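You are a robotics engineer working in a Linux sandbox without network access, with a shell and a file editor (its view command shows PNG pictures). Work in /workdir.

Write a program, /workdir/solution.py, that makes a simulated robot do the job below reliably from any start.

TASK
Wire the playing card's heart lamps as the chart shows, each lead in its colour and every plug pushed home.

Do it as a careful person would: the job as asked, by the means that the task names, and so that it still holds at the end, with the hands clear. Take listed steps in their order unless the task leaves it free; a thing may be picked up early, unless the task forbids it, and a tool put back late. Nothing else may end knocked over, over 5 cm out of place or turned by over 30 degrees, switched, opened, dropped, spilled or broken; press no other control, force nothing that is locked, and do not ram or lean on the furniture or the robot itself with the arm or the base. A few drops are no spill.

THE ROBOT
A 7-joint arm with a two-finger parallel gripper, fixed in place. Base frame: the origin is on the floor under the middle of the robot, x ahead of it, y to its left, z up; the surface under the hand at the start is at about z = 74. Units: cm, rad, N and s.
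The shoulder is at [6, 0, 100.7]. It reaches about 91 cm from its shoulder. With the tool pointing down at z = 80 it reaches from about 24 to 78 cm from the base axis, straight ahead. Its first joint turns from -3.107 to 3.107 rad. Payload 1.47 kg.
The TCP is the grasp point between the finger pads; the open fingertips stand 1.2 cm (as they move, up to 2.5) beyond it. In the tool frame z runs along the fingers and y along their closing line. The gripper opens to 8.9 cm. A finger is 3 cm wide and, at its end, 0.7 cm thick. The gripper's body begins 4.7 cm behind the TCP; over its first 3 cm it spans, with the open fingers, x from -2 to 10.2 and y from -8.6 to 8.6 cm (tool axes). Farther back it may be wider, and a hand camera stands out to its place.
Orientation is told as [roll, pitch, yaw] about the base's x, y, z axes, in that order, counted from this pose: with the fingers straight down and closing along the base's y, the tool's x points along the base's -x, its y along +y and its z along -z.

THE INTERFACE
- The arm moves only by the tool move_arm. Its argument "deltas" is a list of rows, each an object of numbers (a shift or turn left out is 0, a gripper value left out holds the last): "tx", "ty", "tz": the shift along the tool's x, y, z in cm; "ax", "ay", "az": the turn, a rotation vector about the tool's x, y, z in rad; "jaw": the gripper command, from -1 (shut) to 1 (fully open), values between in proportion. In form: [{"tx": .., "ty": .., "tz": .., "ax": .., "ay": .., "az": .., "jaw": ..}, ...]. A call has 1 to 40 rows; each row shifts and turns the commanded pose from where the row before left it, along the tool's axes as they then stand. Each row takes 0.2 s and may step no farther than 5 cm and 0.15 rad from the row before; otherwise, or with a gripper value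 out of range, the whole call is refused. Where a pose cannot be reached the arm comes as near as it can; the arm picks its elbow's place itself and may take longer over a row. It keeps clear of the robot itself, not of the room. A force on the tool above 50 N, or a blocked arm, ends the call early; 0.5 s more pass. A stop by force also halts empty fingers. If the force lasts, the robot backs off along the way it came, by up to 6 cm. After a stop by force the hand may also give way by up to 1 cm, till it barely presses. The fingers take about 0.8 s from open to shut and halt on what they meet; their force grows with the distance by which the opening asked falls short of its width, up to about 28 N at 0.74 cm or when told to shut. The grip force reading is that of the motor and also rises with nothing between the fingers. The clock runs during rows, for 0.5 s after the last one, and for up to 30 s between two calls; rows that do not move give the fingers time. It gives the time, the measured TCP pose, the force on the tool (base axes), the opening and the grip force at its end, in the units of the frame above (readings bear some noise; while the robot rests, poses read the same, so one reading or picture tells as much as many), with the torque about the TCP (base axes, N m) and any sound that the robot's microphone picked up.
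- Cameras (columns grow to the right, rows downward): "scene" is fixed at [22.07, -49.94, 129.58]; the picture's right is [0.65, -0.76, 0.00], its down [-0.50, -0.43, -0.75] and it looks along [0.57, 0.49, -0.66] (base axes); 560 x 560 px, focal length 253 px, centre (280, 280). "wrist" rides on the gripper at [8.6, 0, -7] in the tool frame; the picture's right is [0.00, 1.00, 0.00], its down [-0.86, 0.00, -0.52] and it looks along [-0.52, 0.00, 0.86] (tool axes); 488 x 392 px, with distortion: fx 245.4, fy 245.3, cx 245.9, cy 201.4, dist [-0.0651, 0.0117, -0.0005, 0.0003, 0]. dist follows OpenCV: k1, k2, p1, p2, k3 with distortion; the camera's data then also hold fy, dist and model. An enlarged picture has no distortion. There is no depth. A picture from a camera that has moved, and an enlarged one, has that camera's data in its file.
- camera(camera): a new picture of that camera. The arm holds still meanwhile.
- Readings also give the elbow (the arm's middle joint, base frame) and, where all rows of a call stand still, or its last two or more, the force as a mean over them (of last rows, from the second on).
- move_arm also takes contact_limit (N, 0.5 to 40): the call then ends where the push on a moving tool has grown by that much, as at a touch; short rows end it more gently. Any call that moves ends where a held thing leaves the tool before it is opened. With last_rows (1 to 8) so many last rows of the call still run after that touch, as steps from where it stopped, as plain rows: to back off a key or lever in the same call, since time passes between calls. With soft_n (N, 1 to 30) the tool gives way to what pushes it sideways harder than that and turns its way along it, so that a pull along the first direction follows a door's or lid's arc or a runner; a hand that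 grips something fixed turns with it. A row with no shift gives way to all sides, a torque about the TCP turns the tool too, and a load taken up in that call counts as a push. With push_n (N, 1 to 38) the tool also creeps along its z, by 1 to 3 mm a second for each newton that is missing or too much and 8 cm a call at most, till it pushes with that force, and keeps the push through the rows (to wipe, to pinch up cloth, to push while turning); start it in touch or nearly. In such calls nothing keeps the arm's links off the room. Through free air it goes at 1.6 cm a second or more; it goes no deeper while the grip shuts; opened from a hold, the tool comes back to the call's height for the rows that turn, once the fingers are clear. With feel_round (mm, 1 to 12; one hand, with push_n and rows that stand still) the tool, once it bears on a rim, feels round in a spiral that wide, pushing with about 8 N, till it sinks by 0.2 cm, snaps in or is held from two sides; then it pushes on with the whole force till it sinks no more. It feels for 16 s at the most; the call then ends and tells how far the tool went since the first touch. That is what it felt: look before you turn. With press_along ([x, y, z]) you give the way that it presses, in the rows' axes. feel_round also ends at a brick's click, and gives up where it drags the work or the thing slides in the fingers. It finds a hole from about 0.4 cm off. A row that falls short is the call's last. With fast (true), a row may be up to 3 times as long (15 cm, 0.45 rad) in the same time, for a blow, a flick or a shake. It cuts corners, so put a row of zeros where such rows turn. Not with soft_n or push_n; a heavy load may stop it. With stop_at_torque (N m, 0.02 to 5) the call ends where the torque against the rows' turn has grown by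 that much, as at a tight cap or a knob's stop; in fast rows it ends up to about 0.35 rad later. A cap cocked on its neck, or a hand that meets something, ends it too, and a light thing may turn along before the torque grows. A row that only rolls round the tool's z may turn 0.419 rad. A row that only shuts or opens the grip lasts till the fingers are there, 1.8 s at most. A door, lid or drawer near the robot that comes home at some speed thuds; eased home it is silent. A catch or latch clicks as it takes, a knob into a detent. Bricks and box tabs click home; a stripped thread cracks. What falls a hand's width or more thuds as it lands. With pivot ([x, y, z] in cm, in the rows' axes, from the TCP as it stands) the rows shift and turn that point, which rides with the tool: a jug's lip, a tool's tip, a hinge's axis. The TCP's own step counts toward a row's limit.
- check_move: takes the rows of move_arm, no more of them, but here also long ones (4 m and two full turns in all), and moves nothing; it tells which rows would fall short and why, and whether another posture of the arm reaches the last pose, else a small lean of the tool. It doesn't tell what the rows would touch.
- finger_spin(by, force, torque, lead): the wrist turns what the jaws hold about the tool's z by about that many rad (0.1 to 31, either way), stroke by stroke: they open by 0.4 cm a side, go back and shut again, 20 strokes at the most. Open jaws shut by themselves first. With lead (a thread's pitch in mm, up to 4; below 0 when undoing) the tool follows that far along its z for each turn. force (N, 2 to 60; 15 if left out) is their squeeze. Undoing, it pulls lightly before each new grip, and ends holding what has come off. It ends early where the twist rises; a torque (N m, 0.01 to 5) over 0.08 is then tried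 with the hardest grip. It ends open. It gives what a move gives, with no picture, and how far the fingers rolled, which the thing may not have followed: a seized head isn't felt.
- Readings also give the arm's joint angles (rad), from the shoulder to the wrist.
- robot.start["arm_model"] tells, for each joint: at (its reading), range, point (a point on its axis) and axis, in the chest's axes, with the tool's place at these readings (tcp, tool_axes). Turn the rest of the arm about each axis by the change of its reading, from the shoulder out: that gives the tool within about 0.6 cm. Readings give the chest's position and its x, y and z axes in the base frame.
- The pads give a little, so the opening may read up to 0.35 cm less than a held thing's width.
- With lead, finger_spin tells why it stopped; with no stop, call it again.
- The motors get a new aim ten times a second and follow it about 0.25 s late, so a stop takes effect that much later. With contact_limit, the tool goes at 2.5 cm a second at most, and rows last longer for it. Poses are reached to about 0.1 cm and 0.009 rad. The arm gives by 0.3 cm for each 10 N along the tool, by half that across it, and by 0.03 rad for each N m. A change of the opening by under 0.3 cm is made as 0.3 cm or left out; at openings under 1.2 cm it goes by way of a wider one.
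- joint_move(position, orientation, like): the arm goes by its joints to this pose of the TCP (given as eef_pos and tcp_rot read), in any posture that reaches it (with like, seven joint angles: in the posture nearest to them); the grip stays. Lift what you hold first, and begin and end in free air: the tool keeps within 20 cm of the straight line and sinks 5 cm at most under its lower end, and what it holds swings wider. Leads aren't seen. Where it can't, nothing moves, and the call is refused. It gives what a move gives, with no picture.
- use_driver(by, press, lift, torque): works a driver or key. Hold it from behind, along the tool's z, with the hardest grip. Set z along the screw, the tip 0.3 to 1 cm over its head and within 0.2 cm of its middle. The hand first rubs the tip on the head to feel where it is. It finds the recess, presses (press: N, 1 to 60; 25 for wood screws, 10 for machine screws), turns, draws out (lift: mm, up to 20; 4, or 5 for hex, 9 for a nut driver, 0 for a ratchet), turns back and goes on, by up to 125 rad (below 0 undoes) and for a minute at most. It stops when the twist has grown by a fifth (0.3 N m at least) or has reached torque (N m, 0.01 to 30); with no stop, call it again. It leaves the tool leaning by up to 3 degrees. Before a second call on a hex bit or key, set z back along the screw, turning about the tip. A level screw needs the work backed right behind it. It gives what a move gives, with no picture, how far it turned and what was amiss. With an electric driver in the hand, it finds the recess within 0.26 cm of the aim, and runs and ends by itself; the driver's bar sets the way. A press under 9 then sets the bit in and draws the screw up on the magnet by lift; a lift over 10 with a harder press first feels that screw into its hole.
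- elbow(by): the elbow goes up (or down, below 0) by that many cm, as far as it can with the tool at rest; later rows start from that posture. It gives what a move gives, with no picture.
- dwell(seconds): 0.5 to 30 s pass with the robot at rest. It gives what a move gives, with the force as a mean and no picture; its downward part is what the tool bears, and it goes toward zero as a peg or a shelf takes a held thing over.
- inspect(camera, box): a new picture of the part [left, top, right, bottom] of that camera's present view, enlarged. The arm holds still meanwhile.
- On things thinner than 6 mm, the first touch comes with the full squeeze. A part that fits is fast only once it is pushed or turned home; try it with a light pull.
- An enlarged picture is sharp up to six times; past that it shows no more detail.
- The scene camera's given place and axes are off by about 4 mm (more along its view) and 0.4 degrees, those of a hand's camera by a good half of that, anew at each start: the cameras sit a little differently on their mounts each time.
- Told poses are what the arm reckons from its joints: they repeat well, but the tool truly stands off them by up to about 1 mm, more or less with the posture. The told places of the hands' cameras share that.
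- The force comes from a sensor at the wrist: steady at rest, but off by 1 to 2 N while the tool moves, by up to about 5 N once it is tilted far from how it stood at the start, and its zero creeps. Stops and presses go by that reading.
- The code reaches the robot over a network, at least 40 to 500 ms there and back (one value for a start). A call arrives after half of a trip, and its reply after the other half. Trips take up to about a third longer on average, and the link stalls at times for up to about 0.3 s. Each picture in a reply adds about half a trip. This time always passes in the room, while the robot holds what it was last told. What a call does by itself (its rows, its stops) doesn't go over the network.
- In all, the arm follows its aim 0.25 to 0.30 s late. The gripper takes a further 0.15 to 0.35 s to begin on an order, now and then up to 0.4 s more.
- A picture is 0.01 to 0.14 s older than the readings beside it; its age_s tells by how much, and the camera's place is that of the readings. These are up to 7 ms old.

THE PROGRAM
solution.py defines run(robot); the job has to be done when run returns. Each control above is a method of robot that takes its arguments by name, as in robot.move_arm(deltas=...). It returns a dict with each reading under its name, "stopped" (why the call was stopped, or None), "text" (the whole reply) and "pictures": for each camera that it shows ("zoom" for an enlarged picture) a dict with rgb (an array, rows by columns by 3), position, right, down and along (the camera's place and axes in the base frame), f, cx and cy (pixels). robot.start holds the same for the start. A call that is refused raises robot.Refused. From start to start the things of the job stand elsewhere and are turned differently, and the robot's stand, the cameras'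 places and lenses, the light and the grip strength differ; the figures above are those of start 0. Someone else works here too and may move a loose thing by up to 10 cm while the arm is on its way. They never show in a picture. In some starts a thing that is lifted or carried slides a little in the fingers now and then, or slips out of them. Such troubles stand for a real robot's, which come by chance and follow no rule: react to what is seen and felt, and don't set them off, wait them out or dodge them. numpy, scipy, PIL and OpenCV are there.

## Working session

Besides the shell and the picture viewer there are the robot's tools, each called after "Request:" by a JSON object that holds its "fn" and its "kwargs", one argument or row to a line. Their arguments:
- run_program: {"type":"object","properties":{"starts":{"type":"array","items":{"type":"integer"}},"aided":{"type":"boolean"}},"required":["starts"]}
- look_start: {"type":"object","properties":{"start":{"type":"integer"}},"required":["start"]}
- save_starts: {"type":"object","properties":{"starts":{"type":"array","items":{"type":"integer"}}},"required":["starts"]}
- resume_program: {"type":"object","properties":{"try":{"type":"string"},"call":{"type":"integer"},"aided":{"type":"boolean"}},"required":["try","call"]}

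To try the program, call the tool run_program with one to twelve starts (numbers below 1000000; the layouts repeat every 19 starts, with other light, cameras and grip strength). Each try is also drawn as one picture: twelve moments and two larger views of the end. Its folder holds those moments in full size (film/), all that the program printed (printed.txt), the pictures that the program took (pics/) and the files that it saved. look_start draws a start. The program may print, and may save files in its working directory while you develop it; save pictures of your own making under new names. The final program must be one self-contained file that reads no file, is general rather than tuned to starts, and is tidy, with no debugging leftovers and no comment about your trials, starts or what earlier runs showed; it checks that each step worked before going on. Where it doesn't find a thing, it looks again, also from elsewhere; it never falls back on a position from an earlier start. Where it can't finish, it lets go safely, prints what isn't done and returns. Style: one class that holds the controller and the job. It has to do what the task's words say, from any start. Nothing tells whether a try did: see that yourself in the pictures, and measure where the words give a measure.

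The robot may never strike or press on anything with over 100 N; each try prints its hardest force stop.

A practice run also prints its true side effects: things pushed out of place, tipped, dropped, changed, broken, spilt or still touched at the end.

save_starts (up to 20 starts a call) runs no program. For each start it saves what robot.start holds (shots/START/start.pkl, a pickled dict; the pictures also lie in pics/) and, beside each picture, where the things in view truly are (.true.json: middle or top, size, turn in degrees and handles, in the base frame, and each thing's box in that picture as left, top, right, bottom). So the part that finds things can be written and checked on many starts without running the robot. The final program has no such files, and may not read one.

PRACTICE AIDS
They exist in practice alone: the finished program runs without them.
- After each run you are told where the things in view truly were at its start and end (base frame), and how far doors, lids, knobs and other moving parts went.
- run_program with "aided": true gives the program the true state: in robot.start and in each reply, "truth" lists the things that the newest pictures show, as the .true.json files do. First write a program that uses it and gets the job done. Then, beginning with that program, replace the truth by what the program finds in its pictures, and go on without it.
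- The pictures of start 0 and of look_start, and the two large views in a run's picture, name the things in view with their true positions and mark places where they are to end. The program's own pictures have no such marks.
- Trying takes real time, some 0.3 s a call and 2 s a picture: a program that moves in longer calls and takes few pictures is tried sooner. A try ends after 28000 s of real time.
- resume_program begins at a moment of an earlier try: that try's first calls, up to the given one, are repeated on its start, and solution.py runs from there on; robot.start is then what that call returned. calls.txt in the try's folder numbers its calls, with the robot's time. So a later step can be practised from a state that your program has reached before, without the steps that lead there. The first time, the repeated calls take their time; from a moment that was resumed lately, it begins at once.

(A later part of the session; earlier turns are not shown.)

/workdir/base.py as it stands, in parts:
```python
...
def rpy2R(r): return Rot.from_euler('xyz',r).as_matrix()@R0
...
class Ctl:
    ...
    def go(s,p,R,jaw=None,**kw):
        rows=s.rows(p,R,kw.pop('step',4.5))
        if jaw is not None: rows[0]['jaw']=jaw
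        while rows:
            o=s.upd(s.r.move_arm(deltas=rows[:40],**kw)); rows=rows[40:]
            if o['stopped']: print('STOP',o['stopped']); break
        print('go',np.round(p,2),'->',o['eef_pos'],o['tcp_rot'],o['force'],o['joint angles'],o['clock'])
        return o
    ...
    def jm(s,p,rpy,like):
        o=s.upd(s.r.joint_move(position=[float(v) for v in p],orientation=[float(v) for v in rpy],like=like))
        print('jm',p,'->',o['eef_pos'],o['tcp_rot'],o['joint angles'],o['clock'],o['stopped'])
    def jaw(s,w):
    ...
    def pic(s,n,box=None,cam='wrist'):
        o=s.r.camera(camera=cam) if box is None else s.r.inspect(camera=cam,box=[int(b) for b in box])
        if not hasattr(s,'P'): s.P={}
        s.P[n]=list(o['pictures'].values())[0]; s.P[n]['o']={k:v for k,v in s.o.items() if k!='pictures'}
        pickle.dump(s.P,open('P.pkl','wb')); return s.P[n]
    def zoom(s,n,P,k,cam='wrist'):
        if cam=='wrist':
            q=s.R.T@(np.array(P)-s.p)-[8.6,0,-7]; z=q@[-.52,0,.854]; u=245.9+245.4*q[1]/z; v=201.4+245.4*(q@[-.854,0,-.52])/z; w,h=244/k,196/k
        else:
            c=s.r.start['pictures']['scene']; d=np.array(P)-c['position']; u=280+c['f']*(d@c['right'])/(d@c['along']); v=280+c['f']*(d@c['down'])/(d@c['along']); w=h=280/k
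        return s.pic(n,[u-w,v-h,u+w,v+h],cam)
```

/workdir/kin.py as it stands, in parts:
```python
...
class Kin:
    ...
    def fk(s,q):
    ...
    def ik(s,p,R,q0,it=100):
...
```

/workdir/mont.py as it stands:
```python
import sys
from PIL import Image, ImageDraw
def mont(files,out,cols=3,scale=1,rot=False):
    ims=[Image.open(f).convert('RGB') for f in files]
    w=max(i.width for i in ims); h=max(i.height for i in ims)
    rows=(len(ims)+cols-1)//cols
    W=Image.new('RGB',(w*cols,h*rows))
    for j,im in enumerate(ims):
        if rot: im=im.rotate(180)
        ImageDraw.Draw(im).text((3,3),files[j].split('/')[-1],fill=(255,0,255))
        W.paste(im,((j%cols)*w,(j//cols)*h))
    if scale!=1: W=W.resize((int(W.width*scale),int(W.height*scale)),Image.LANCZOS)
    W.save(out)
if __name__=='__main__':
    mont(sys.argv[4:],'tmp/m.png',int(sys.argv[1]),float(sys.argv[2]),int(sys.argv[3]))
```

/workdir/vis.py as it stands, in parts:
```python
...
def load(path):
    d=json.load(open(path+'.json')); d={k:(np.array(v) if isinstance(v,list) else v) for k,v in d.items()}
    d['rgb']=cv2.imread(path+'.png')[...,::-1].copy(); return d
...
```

View /workdir/tmp/m.png

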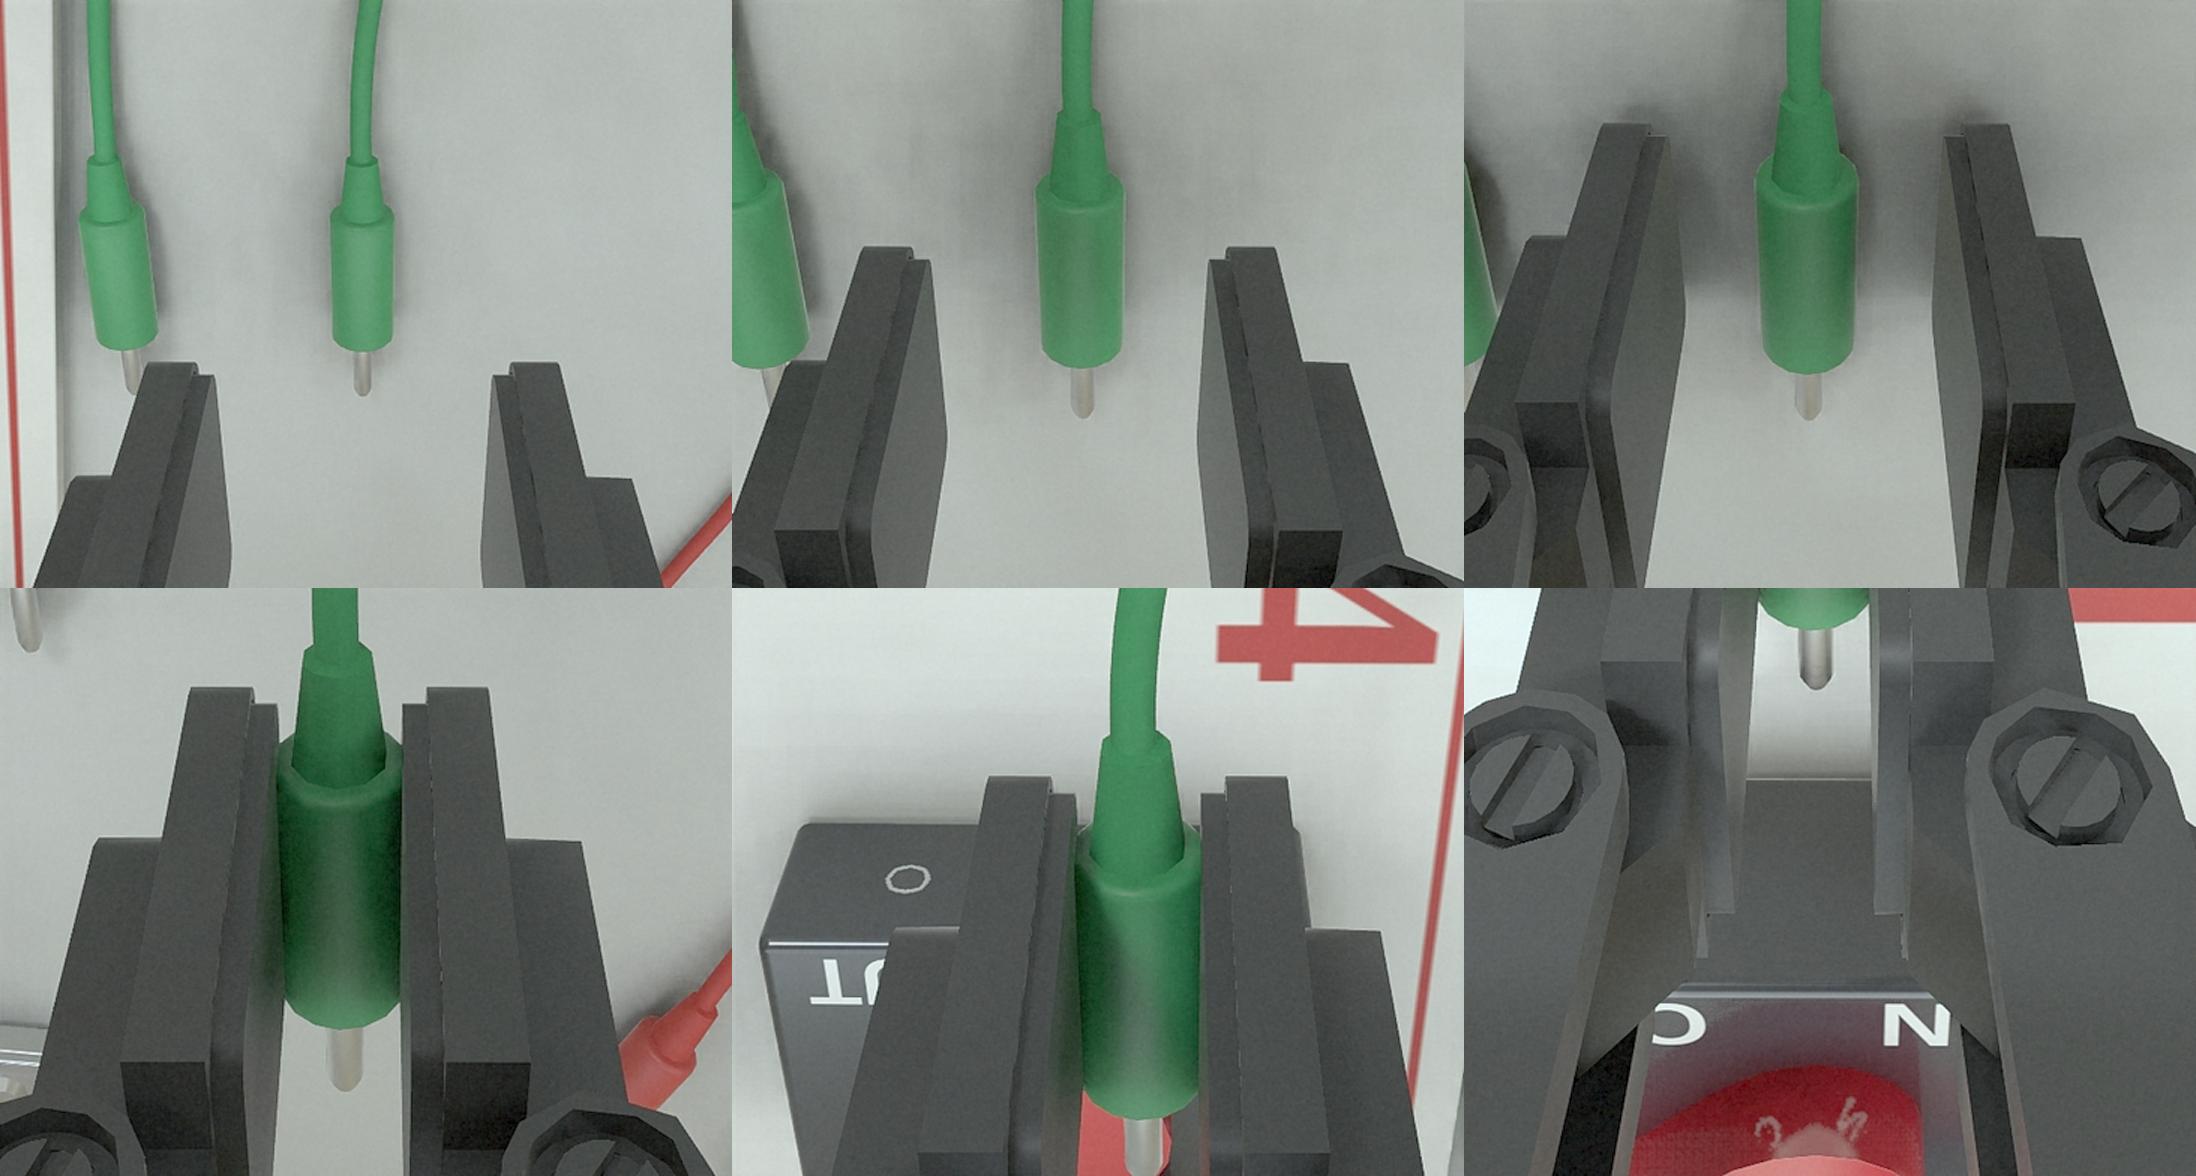

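```bash
cd /workdir; cat > t1.py <<'EOF'
from kin import *
st=pickle.load(open('shots/0/start.pkl','rb')); k=Kin(st)
k.rng[6]=[-9,9]
for p in ([54,0,78],[54,20,78],[70.6,0,78],[70.6,20,78],[70.6,20,86],[45,30,77],[40,0,77]):
    p=np.array(p,float); R=rpy2R([0,0,0])
    az=np.arctan2(p[1],p[0]-6)
    q,e=k.ik(p,R,[az,0.6,0,1.6,0,1,-np.pi+az])
    print(p,'az',round(az,2))
    for i in range(46):
        pp,RR,J,P=k.fk(q)
        if i%5==0: print('   ',np.round(q,2),'e',round(q[6]+np.pi-az,2),'elbow',np.round(P[3]),'wrist',np.round(P[4]))
        n=np.linalg.svd(J)[2][-1]; 
        if i==0: n*=-np.sign(n[6])
        else: n*=np.sign(n@n0)
        n0=n
        q,e=k.ik(p,R,q+0.1*n)
EOF
python3 t1.py
```

```text
[54.  0. 78.] az 0.0
    [-0.    0.34 -0.    2.2  -0.    0.6  -3.14] e -0.0 elbow [ 21.   0. 127.] wrist [ 46.  -0. 103.]
    [ 0.31  0.36 -0.31  2.2   0.19  0.61 -3.28] e -0.14 elbow [ 21.   3. 126.] wrist [ 46.   1. 103.]
    [ 0.61  0.42 -0.61  2.19  0.4   0.64 -3.42] e -0.28 elbow [ 21.   7. 126.] wrist [ 47.   2. 103.]
    [ 0.87  0.53 -0.89  2.17  0.64  0.72 -3.59] e -0.45 elbow [ 21.  11. 124.] wrist [ 47.   3. 103.]
    [ 1.07  0.73 -1.12  2.14  0.9   0.87 -3.75] e -0.61 elbow [ 20.  16. 121.] wrist [ 48.   4. 103.]
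    [ 1.19  0.99 -1.32  2.11  1.15  1.09 -3.88] e -0.74 elbow [ 20.  21. 116.] wrist [ 48.   5. 103.]
    [ 1.24  1.29 -1.48  2.09  1.37  1.36 -3.96] e -0.82 elbow [ 20.  25. 108.] wrist [ 49.   6. 103.]
    [ 1.24  1.61 -1.64  2.08  1.57  1.65 -3.98] e -0.84 elbow [ 20.  26. 100.] wrist [ 49.   6. 103.]
    [ 1.19  1.92 -1.8   2.09  1.77  1.93 -3.96] e -0.82 elbow [21. 24. 92.] wrist [ 49.   6. 103.]
    [ 1.15  2.06 -1.89  2.1   1.88  2.07 -3.93] e -0.79 elbow [21. 22. 88.] wrist [ 49.   5. 103.]
[54. 20. 78.] az 0.39
    [ 0.39  0.44 -0.    2.04 -0.    0.66 -2.75] e -0.0 elbow [ 22.   7. 125.] wrist [ 47.  17. 103.]
    [ 0.69  0.46 -0.31  2.03  0.22  0.67 -2.9 ] e -0.15 elbow [ 21.  10. 125.] wrist [ 47.  18. 103.]
    [ 0.97  0.53 -0.6   2.02  0.45  0.72 -3.05] e -0.31 elbow [ 19.  14. 124.] wrist [ 46.  19. 103.]
    [ 1.21  0.66 -0.87  2.    0.7   0.82 -3.22] e -0.47 elbow [ 17.  18. 122.] wrist [ 46.  21. 103.]
    [ 1.38  0.86 -1.12  1.97  0.96  0.98 -3.37] e -0.62 elbow [ 15.  22. 118.] wrist [ 47.  22. 103.]
    [ 1.49  1.12 -1.33  1.94  1.21  1.2  -3.47] e -0.73 elbow [ 13.  26. 112.] wrist [ 47.  22. 103.]
    [ 1.53  1.41 -1.52  1.93  1.44  1.47 -3.53] e -0.78 elbow [ 12.  29. 105.] wrist [ 47.  23. 103.]
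    [ 1.52  1.71 -1.71  1.93  1.66  1.75 -3.54] e -0.79 elbow [13. 29. 97.] wrist [ 47.  23. 103.]
    [ 1.45  2.   -1.9   1.94  1.88  2.01 -3.49] e -0.74 elbow [14. 27. 90.] wrist [ 47.  23. 103.]
    [ 1.42  2.06 -1.96  1.94  1.94  2.07 -3.47] e -0.72 elbow [15. 26. 89.] wrist [ 47.  22. 103.]
[70.6  0.  78. ] az 0.0
    [-0.    0.82 -0.    1.4  -0.    0.93 -3.14] e -0.0 elbow [ 31.  -0. 117.] wrist [ 63.  -0. 103.]
    [ 0.22  0.84 -0.31  1.39  0.28  0.95 -3.3 ] e -0.15 elbow [ 31.   4. 116.] wrist [ 63.   1. 103.]
    [ 0.42  0.92 -0.61  1.37  0.57  1.02 -3.44] e -0.3 elbow [ 31.   8. 115.] wrist [ 63.   2. 103.]
    [ 0.58  1.06 -0.91  1.35  0.86  1.15 -3.57] e -0.43 elbow [ 31.  12. 112.] wrist [ 64.   3. 103.]
    [ 0.69  1.24 -1.2   1.32  1.15  1.31 -3.66] e -0.52 elbow [ 31.  14. 108.] wrist [ 64.   4. 103.]
    [ 0.74  1.46 -1.48  1.31  1.44  1.51 -3.7 ] e -0.56 elbow [ 31.  16. 104.] wrist [ 64.   4. 103.]
    [ 0.73  1.67 -1.76  1.31  1.72  1.72 -3.7 ] e -0.56 elbow [31. 16. 99.] wrist [ 64.   4. 103.]
    [ 0.66  1.88 -2.04  1.32  2.01  1.92 -3.65] e -0.51 elbow [31. 14. 94.] wrist [ 64.   4. 103.]
    [ 0.54  2.05 -2.32  1.35  2.3   2.08 -3.56] e -0.42 elbow [32. 11. 90.] wrist [ 64.   3. 103.]
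    [ 0.53  2.06 -2.34  1.35  2.32  2.09 -3.55] e -0.41 elbow [32. 11. 90.] wrist [ 64.   3. 103.]
[70.6 20.  78. ] az 0.3
    [ 0.3   0.94 -0.    1.18 -0.    1.03 -2.84] e -0.0 elbow [ 32.   8. 114.] wrist [ 63.  18. 103.]
    [ 0.49  0.96 -0.32  1.17  0.3   1.05 -2.98] e -0.14 elbow [ 30.  11. 113.] wrist [ 63.  19. 103.]
    [ 0.67  1.04 -0.63  1.15  0.6   1.12 -3.12] e -0.27 elbow [ 29.  15. 112.] wrist [ 63.  20. 103.]
    [ 0.8   1.17 -0.94  1.13  0.91  1.24 -3.22] e -0.38 elbow [ 29.  17. 109.] wrist [ 63.  21. 103.]
    [ 0.88  1.34 -1.25  1.11  1.21  1.4  -3.29] e -0.45 elbow [ 28.  19. 106.] wrist [ 63.  21. 103.]
    [ 0.91  1.52 -1.55  1.1   1.51  1.57 -3.32] e -0.48 elbow [ 28.  20. 102.] wrist [ 63.  21. 103.]
    [ 0.89  1.7  -1.85  1.1   1.82  1.75 -3.31] e -0.47 elbow [28. 20. 98.] wrist [ 63.  21. 103.]
    [ 0.82  1.87 -2.15  1.12  2.12  1.92 -3.25] e -0.41 elbow [29. 18. 95.] wrist [ 63.  21. 103.]
    [ 0.7   2.01 -2.45  1.14  2.43  2.05 -3.16] e -0.32 elbow [30. 16. 92.] wrist [ 63.  20. 103.]
    [ 0.61  2.06 -2.62  1.16  2.6   2.11 -3.09] e -0.25 elbow [30. 14. 91.] wrist [ 63.  20. 103.]
[70.6 20.  86. ] az 0.3
    [ 0.3   0.84 -0.    1.11 -0.    1.19 -2.84] e -0.0 elbow [ 30.   7. 116.] wrist [ 63.  18. 111.]
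    [ 0.5   0.87 -0.34  1.1   0.28  1.21 -2.97] e -0.13 elbow [ 29.  11. 116.] wrist [ 63.  19. 111.]
    [ 0.67  0.95 -0.68  1.09  0.56  1.27 -3.09] e -0.25 elbow [ 29.  14. 114.] wrist [ 63.  20. 111.]
    [ 0.8   1.08 -1.    1.06  0.86  1.38 -3.19] e -0.35 elbow [ 28.  16. 112.] wrist [ 63.  20. 111.]
    [ 0.87  1.24 -1.32  1.04  1.16  1.53 -3.27] e -0.42 elbow [ 28.  18. 109.] wrist [ 63.  21. 111.]
    [ 0.88  1.42 -1.63  1.03  1.47  1.7  -3.3 ] e -0.46 elbow [ 28.  19. 106.] wrist [ 63.  21. 111.]
    [ 0.85  1.59 -1.93  1.03  1.78  1.87 -3.29] e -0.45 elbow [ 29.  19. 102.] wrist [ 63.  21. 111.]
    [ 0.76  1.74 -2.23  1.05  2.09  2.03 -3.24] e -0.4 elbow [30. 17. 99.] wrist [ 63.  21. 111.]
    [ 0.64  1.86 -2.53  1.07  2.42  2.16 -3.15] e -0.31 elbow [31. 15. 96.] wrist [ 63.  20. 111.]
    [ 0.49  1.94 -2.82  1.1   2.75  2.25 -3.02] e -0.18 elbow [32. 12. 95.] wrist [ 63.  19. 111.]
[45. 30. 77.] az 0.66
    [ 0.66  0.39 -0.    2.16 -0.    0.59 -2.49] e -0.0 elbow [ 19.  10. 126.] wrist [ 39.  25. 102.]
    [ 0.96  0.41 -0.3   2.15  0.21  0.6  -2.64] e -0.15 elbow [ 17.  12. 126.] wrist [ 38.  26. 102.]
    [ 1.24  0.47 -0.59  2.14  0.44  0.65 -2.79] e -0.31 elbow [ 14.  15. 125.] wrist [ 38.  27. 102.]
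    [ 1.5   0.59 -0.86  2.12  0.69  0.74 -2.96] e -0.48 elbow [ 11.  19. 123.] wrist [ 38.  29. 102.]
    [ 1.69  0.79 -1.1   2.09  0.95  0.89 -3.12] e -0.63 elbow [  8.  23. 120.] wrist [ 37.  30. 102.]
    [ 1.81  1.05 -1.3   2.06  1.19  1.12 -3.24] e -0.75 elbow [  5.  27. 114.] wrist [ 37.  31. 102.]
    [ 1.86  1.35 -1.48  2.04  1.41  1.39 -3.3 ] e -0.81 elbow [  3.  29. 107.] wrist [ 37.  31. 102.]
    [ 1.86  1.66 -1.64  2.04  1.62  1.67 -3.31] e -0.83 elbow [ 3. 29. 98.] wrist [ 38.  31. 102.]
    [ 1.82  1.96 -1.82  2.05  1.83  1.96 -3.28] e -0.79 elbow [ 4. 28. 91.] wrist [ 37.  31. 102.]
    [ 1.79  2.06 -1.88  2.06  1.9   2.04 -3.25] e -0.77 elbow [ 5. 27. 88.] wrist [ 37.  31. 102.]
[40.  0. 77.] az 0.0
    [-0.    0.01 -0.    2.72 -0.    0.41 -3.14] e -0.0 elbow [ 12.   0. 130.] wrist [ 32.  -0. 102.]
    [ 0.35  0.01 -0.35  2.72  0.01  0.41 -3.15] e -0.01 elbow [ 12.   0. 130.] wrist [ 32.   0. 102.]
    [ 0.71  0.01 -0.7   2.72  0.02  0.41 -3.16] e -0.02 elbow [ 12.   0. 130.] wrist [ 32.   0. 102.]
    [ 1.06  0.02 -1.06  2.72  0.05  0.41 -3.18] e -0.03 elbow [ 12.   1. 130.] wrist [ 32.   0. 102.]
    [ 1.41  0.06 -1.38  2.72  0.15  0.42 -3.25] e -0.11 elbow [ 12.   2. 130.] wrist [ 32.   1. 102.]
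    [ 1.54  0.22 -1.45  2.7   0.5   0.47 -3.5 ] e -0.36 elbow [ 11.   7. 129.] wrist [ 33.   3. 102.]
    [ 1.59  0.44 -1.46  2.66  0.84  0.6  -3.75] e -0.61 elbow [ 11.  13. 127.] wrist [ 34.   4. 102.]
    [ 1.62  0.73 -1.49  2.62  1.12  0.83 -3.93] e -0.79 elbow [ 10.  20. 122.] wrist [ 35.   5. 102.]
    [ 1.64  1.06 -1.53  2.6   1.32  1.12 -4.04] e -0.9 elbow [ 10.  26. 115.] wrist [ 35.   6. 102.]
    [ 1.64  1.41 -1.58  2.59  1.48  1.44 -4.09] e -0.94 elbow [  9.  29. 106.] wrist [ 36.   6. 102.]
```

```bash
cd /workdir; sed -i "s/^        print('go'/        if 0: print('go'/; s/^        print('jm'/        if 0: print('jm'/; s/; print('jaw',w.*$//" base.py; cat > ex4.py <<'EOF'
def run(robot):
    c=Ctl(robot)
    c.jm([52,0,98],[0,0,0],[-0.87,0.4,0.9,1.9,-0.4,1.1,-2.8])
    p=c.pic('card')
    im=p['rgb'].astype(float); m=(im[...,2]>1.25*im[...,0])&(im[...,2]>1.1*im[...,1])&(im[...,2]>50)
    m=cv2.erode(m.astype(np.uint8),np.ones((9,9))); v,u=np.nonzero(m)
    r=(u.mean()-p['cx'])/p['f']*p['right']+(v.mean()-p['cy'])/p['f']*p['down']+p['along']
    b=p['position']+r*(77.4-p['position'][2])/r[2]; y0=b[1]+5; print(b)
    R=rpy2R([0,0,0])
    for n,(x,y,z) in enumerate([(51,0,82),(48,0,80),(54,0,88),(51,14.5,82),(48,12,80),(66,14.5,83),(69,11,87),(66,0,83),(69,3,87),(66,-12,83),(51,-12,82)]):
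        c.go([x,y0+y,z],R)
        c.zoom(f'v{n}',[56.5 if x<60 else 72.5,y0+(0 if abs(y)<5 else 14.5*np.sign(y)),75.8],1.6 if abs(y)<5 else 2.5)
    for t in robot.start['truth']+c.o['truth']:
        pass
    T=[t for t in p['o']['truth'] if 'plug' in t['name'] and np.hypot(t['centre'][0]-6,t['centre'][1])<76 and t['centre'][1]>0]
    for n,t in enumerate(T[:4]):
        yaw=np.radians(t['yaw']+90); P=np.array(t['centre']); R=rpy2R([0,0,0])
        c.go(P+[-5,0,9],R); q=c.zoom(f'pl{n}',P,3); q['t']=t
    pickle.dump(c.P,open('P.pkl','wb'))
EOF
cat base.py ex4.py > solution.py
```

```text
(no output)
```

Request:
{"fn": "run_program", "kwargs": {
  "starts": [1,7,16],
  "aided": true
}}

```text
start 1: the program crashed; ended at 8 s after 4 calls; force stops 0; side effects: none; picture: runs/005_start1/film.png
truly, at the start (base frame, cm): red lead middle [46.4, 28.2, 74.2]; red plug middle [58.3, 30.0, 74.6], turned -92.0 degrees; red plug middle [58.2, 25.6, 74.6], turned -92.0 degrees; blue lead middle [70.3, -28.2, 74.2]; blue plug middle [82.0, -23.9, 74.6], turned -91.0 degrees; blue plug middle [81.9, -28.2, 74.6], turned -91.0 degrees; green lead middle [52.6, -38.5, 74.2]; green plug middle [63.9, -33.6, 74.6], turned -77.0 degrees; green plug middle [64.9, -37.9, 74.6], turned -77.0 degrees; green lead middle [61.6, -56.1, 74.2]; green plug middle [70.9, -48.8, 74.6], turned -53.0 degrees; green plug middle [73.5, -52.3, 74.6], turned -53.0 degrees; green lead middle [54.2, 24.7, 74.3]; green plug middle [65.4, 24.6, 74.6], turned -84.0 degrees; green plug middle [65.9, 20.2, 74.6], turned -84.0 degrees; green lead middle [69.1, 25.0, 74.3]
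truly, at the end (base frame, cm): red lead middle [46.4, 28.2, 74.2]; red plug middle [58.3, 30.0, 74.6], turned -92.0 degrees; red plug middle [58.2, 25.6, 74.6], turned -92.0 degrees; blue lead middle [70.3, -28.2, 74.2]; green lead middle [52.6, -38.5, 74.2]; green lead middle [61.6, -56.1, 74.2]; green lead middle [54.2, 24.7, 74.3]; green plug middle [65.4, 24.6, 74.6], turned -84.0 degrees; green plug middle [65.9, 20.2, 74.6], turned -84.0 degrees; green lead middle [69.1, 25.0, 74.3]; green plug middle [79.2, 31.2, 74.6], turned -60.0 degrees; green plug middle [81.4, 27.4, 74.6], turned -60.0 degrees; wiring chart middle [92.8, 1.4, 87.3], turned -87.0 degrees
[60.37938168 -6.79257246 77.4       ]
Traceback (most recent call last):
  File "solution.py", line 57, in run
    c.zoom(f'v{n}',[56.5 if x<60 else 72.5,y0+(0 if abs(y)<5 else 14.5*np.sign(y)),75.8],1.6 if abs(y)<5 else 2.5)
    ~~~~~~^^^^^^^^^^^^^^^^^^^^^^^^^^^^^^^^^^^^^^^^^^^^^^^^^^^^^^^^^^^^^^^^^^^^^^^^^^^^^^^^^^^^^^^^^^^^^^^^^^^^^^^^
  File "solution.py", line 45, in zoom
    return s.pic(n,[u-w,v-h,u+w,v+h],cam)
           ~~~~~^^^^^^^^^^^^^^^^^^^^^^^^^
  File "solution.py", line 36, in pic
    o=s.r.camera(camera=cam) if box is None else s.r.inspect(camera=cam,box=[int(b) for b in box])
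                                                 ~~~~~~~~~~~^^^^^^^^^^^^^^^^^^^^^^^^^^^^^^^^^^^^^^
Refused: 393 is not a number from 0 to 392

start 7: the program crashed; ended at 6 s after 4 calls; force stops 0; side effects: none; picture: runs/005_start7/film.png
truly, at the start (base frame, cm): red lead middle [50.2, 25.6, 74.4]; red plug middle [60.8, 29.7, 74.6], turned -70.0 degrees; red plug middle [62.4, 25.5, 74.6], turned -70.0 degrees; blue lead middle [56.5, -22.4, 74.2]; blue plug middle [68.9, -21.0, 74.6], turned -101.0 degrees; green lead middle [66.3, -35.4, 74.2]; green lead middle [62.2, -51.6, 74.2]; green plug middle [71.9, -44.0, 74.6], turned -62.0 degrees; green plug middle [73.9, -47.8, 74.6], turned -62.0 degrees; green lead middle [61.1, 34.3, 74.2]; green plug middle [73.4, 35.5, 74.6], turned -95.0 degrees; green plug middle [73.0, 31.1, 74.6], turned -95.0 degrees; green lead middle [59.2, 53.4, 74.2]; green plug middle [70.6, 48.7, 74.6], turned -122.0 degrees; green plug middle [68.3, 45.0, 74.6], turned -122.0 degrees
truly, at the end (base frame, cm): red lead middle [50.2, 25.6, 74.4]; red plug middle [62.4, 25.5, 74.6], turned -70.0 degrees; blue lead middle [56.5, -22.4, 74.2]; blue plug middle [68.9, -21.0, 74.6], turned -101.0 degrees; blue plug middle [68.1, -25.3, 74.6], turned -101.0 degrees; green lead middle [66.3, -35.4, 74.2]; green plug middle [78.2, -32.2, 74.6], turned -85.0 degrees; green lead middle [62.2, -51.6, 74.2]; green plug middle [71.9, -44.0, 74.6], turned -62.0 degrees; green plug middle [73.9, -47.8, 74.6], turned -62.0 degrees; green lead middle [61.1, 34.3, 74.2]; green plug middle [73.4, 35.5, 74.6], turned -95.0 degrees; green plug middle [73.0, 31.1, 74.6], turned -95.0 degrees; wiring chart middle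 [93.3, 6.6, 87.3], turned -90.0 degrees
[60.11846196 -1.44265814 77.4       ]
Traceback (most recent call last):
  File "solution.py", line 57, in run
    c.zoom(f'v{n}',[56.5 if x<60 else 72.5,y0+(0 if abs(y)<5 else 14.5*np.sign(y)),75.8],1.6 if abs(y)<5 else 2.5)
    ~~~~~~^^^^^^^^^^^^^^^^^^^^^^^^^^^^^^^^^^^^^^^^^^^^^^^^^^^^^^^^^^^^^^^^^^^^^^^^^^^^^^^^^^^^^^^^^^^^^^^^^^^^^^^^
  File "solution.py", line 45, in zoom
    return s.pic(n,[u-w,v-h,u+w,v+h],cam)
           ~~~~~^^^^^^^^^^^^^^^^^^^^^^^^^
  File "solution.py", line 36, in pic
    o=s.r.camera(camera=cam) if box is None else s.r.inspect(camera=cam,box=[int(b) for b in box])
                                                 ~~~~~~~~~~~^^^^^^^^^^^^^^^^^^^^^^^^^^^^^^^^^^^^^^
Refused: 394 is not a number from 0 to 392

start 16: the program crashed; ended at 7 s after 4 calls; force stops 0; side effects: none; picture: runs/005_start16/film.png
truly, at the start (base frame, cm): red lead middle [49.1, 30.1, 74.2]; red plug middle [60.9, 32.6, 74.6], turned -88.0 degrees; red plug middle [61.1, 28.2, 74.6], turned -88.0 degrees; blue lead middle [70.0, -41.7, 74.2]; blue plug middle [80.0, -34.6, 74.6], turned -65.0 degrees; blue plug middle [81.9, -38.6, 74.6], turned -65.0 degrees; green lead middle [51.5, -38.5, 74.2]; green plug middle [63.1, -34.4, 74.6], turned -81.0 degrees; green plug middle [63.9, -38.7, 74.6], turned -81.0 degrees; green lead middle [54.5, -57.7, 74.2]; green plug middle [65.1, -51.5, 74.6], turned -70.0 degrees; green plug middle [66.6, -55.7, 74.6], turned -70.0 degrees; green lead middle [53.1, 20.7, 74.2]; green plug middle [65.3, 19.0, 74.6], turned -108.0 degrees; green plug middle [63.9, 14.9, 74.6], turned -107.0 degrees; green lead middle [63.6, 45.3, 74.2]
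truly, at the end (base frame, cm): red lead middle [49.1, 30.1, 74.2]; red plug middle [60.9, 32.6, 74.6], turned -88.0 degrees; red plug middle [61.1, 28.2, 74.6], turned -88.0 degrees; blue lead middle [70.0, -41.7, 74.2]; green lead middle [51.5, -38.5, 74.2]; green lead middle [54.5, -57.7, 74.2]; green lead middle [53.1, 20.7, 74.2]; green plug middle [65.3, 19.0, 74.6], turned -108.0 degrees; green plug middle [63.9, 14.9, 74.6], turned -107.0 degrees; green lead middle [63.6, 45.3, 74.2]; green plug middle [75.6, 42.5, 74.6], turned -113.0 degrees; green plug middle [73.9, 38.5, 74.6], turned -113.0 degrees; wiring chart middle [94.3, 3.8, 87.3], turned -89.0 degrees
[ 60.06293652 -11.39910552  77.4       ]
Traceback (most recent call last):
  File "solution.py", line 57, in run
    c.zoom(f'v{n}',[56.5 if x<60 else 72.5,y0+(0 if abs(y)<5 else 14.5*np.sign(y)),75.8],1.6 if abs(y)<5 else 2.5)
    ~~~~~~^^^^^^^^^^^^^^^^^^^^^^^^^^^^^^^^^^^^^^^^^^^^^^^^^^^^^^^^^^^^^^^^^^^^^^^^^^^^^^^^^^^^^^^^^^^^^^^^^^^^^^^^
  File "solution.py", line 45, in zoom
    return s.pic(n,[u-w,v-h,u+w,v+h],cam)
           ~~~~~^^^^^^^^^^^^^^^^^^^^^^^^^
  File "solution.py", line 36, in pic
    o=s.r.camera(camera=cam) if box is None else s.r.inspect(camera=cam,box=[int(b) for b in box])
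                                                 ~~~~~~~~~~~^^^^^^^^^^^^^^^^^^^^^^^^^^^^^^^^^^^^^^
Refused: 393 is not a number from 0 to 392
```

```bash
cd /workdir; python3 mont.py 4 0.9 1 $(ls runs/005_start1/pics/*.png | tail -n +3)
```

```text
(no output)
```

View /workdir/tmp/m.png

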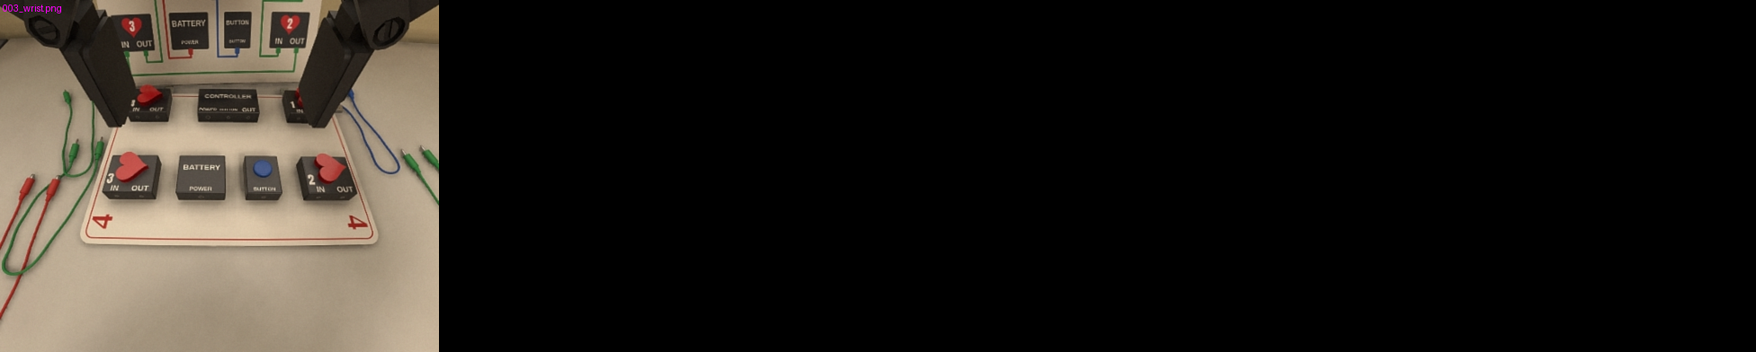

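```bash
cd /workdir; sed -i "s/        return s.pic(n,\[u-w,v-h,u+w,v+h\],cam)/        W,H=(488,392) if cam=='wrist' else (560,560); u=np.clip(u,w,W-w); v=np.clip(v,h,H-h)\n        return s.pic(n,[u-w,v-h,u+w,v+h],cam)/" base.py; cat base.py ex4.py > solution.py
```

```text
(no output)
```

Request:
{"fn": "run_program", "kwargs": {
  "starts": [1,7],
  "aided": true
}}

```text
start 1: the program ran to its end; ended at 33 s after 32 calls; force stops 0; side effects: none; picture: runs/006_start1/film.png
truly, at the start (base frame, cm): red lead middle [46.4, 28.2, 74.2]; red plug middle [58.3, 30.0, 74.6], turned -92.0 degrees; red plug middle [58.2, 25.6, 74.6], turned -92.0 degrees; blue lead middle [70.3, -28.2, 74.2]; blue plug middle [82.0, -23.9, 74.6], turned -91.0 degrees; blue plug middle [81.9, -28.2, 74.6], turned -91.0 degrees; green lead middle [52.6, -38.5, 74.2]; green plug middle [63.9, -33.6, 74.6], turned -77.0 degrees; green plug middle [64.9, -37.9, 74.6], turned -77.0 degrees; green lead middle [61.6, -56.1, 74.2]; green plug middle [70.9, -48.8, 74.6], turned -53.0 degrees; green plug middle [73.5, -52.3, 74.6], turned -53.0 degrees; green lead middle [54.2, 24.7, 74.3]; green plug middle [65.4, 24.6, 74.6], turned -84.0 degrees; green plug middle [65.9, 20.2, 74.6], turned -84.0 degrees; green lead middle [69.1, 25.0, 74.3]
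truly, at the end (base frame, cm): red lead middle [46.4, 28.2, 74.2]; red plug middle [58.3, 30.0, 74.6], turned -92.0 degrees; red plug middle [58.2, 25.6, 74.6], turned -92.0 degrees; blue lead middle [70.3, -28.2, 74.2]; green lead middle [52.6, -38.5, 74.2]; green lead middle [54.2, 24.7, 74.3]; green plug middle [65.4, 24.6, 74.6], turned -84.0 degrees; green plug middle [65.9, 20.2, 74.6], turned -84.0 degrees; green lead middle [69.1, 25.0, 74.3]; green plug middle [79.2, 31.2, 74.6], turned -60.0 degrees; green plug middle [81.4, 27.4, 74.6], turned -60.0 degrees; wiring chart middle [92.8, 1.4, 87.3], turned -87.0 degrees
[60.37938168 -6.79257246 77.4       ]

start 7: the program ran to its end; ended at 39 s after 30 calls; force stops 0; side effects: none; picture: runs/006_start7/film.png
truly, at the start (base frame, cm): red lead middle [50.2, 25.6, 74.4]; red plug middle [60.8, 29.7, 74.6], turned -70.0 degrees; red plug middle [62.4, 25.5, 74.6], turned -70.0 degrees; blue lead middle [56.5, -22.4, 74.2]; blue plug middle [68.9, -21.0, 74.6], turned -101.0 degrees; green lead middle [66.3, -35.4, 74.2]; green lead middle [62.2, -51.6, 74.2]; green plug middle [71.9, -44.0, 74.6], turned -62.0 degrees; green plug middle [73.9, -47.8, 74.6], turned -62.0 degrees; green lead middle [61.1, 34.3, 74.2]; green plug middle [73.4, 35.5, 74.6], turned -95.0 degrees; green plug middle [73.0, 31.1, 74.6], turned -95.0 degrees; green lead middle [59.2, 53.4, 74.2]; green plug middle [70.6, 48.7, 74.6], turned -122.0 degrees; green plug middle [68.3, 45.0, 74.6], turned -122.0 degrees
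truly, at the end (base frame, cm): red lead middle [50.2, 25.6, 74.4]; red plug middle [60.8, 29.7, 74.6], turned -70.0 degrees; red plug middle [62.4, 25.5, 74.6], turned -70.0 degrees; blue lead middle [56.5, -22.4, 74.2]; green lead middle [66.3, -35.4, 74.2]; green lead middle [62.2, -51.6, 74.2]; green plug middle [71.9, -44.0, 74.6], turned -62.0 degrees; green plug middle [73.9, -47.8, 74.6], turned -62.0 degrees; green lead middle [61.1, 34.3, 74.2]; green plug middle [73.4, 35.5, 74.6], turned -95.0 degrees; green plug middle [73.0, 31.1, 74.6], turned -95.0 degrees; green lead middle [59.2, 53.4, 74.2]; green plug middle [70.6, 48.7, 74.6], turned -122.0 degrees; green plug middle [68.3, 45.0, 74.6], turned -122.0 degrees; wiring chart middle [93.3, 6.6, 87.3], turned -90.0 degrees
[60.11846196 -1.44265814 77.4       ]
```

```bash
cd /workdir; python3 mont.py 4 0.9 1 $(ls runs/006_start1/pics/*.png | tail -n +3)
```

```text
(no output)
```

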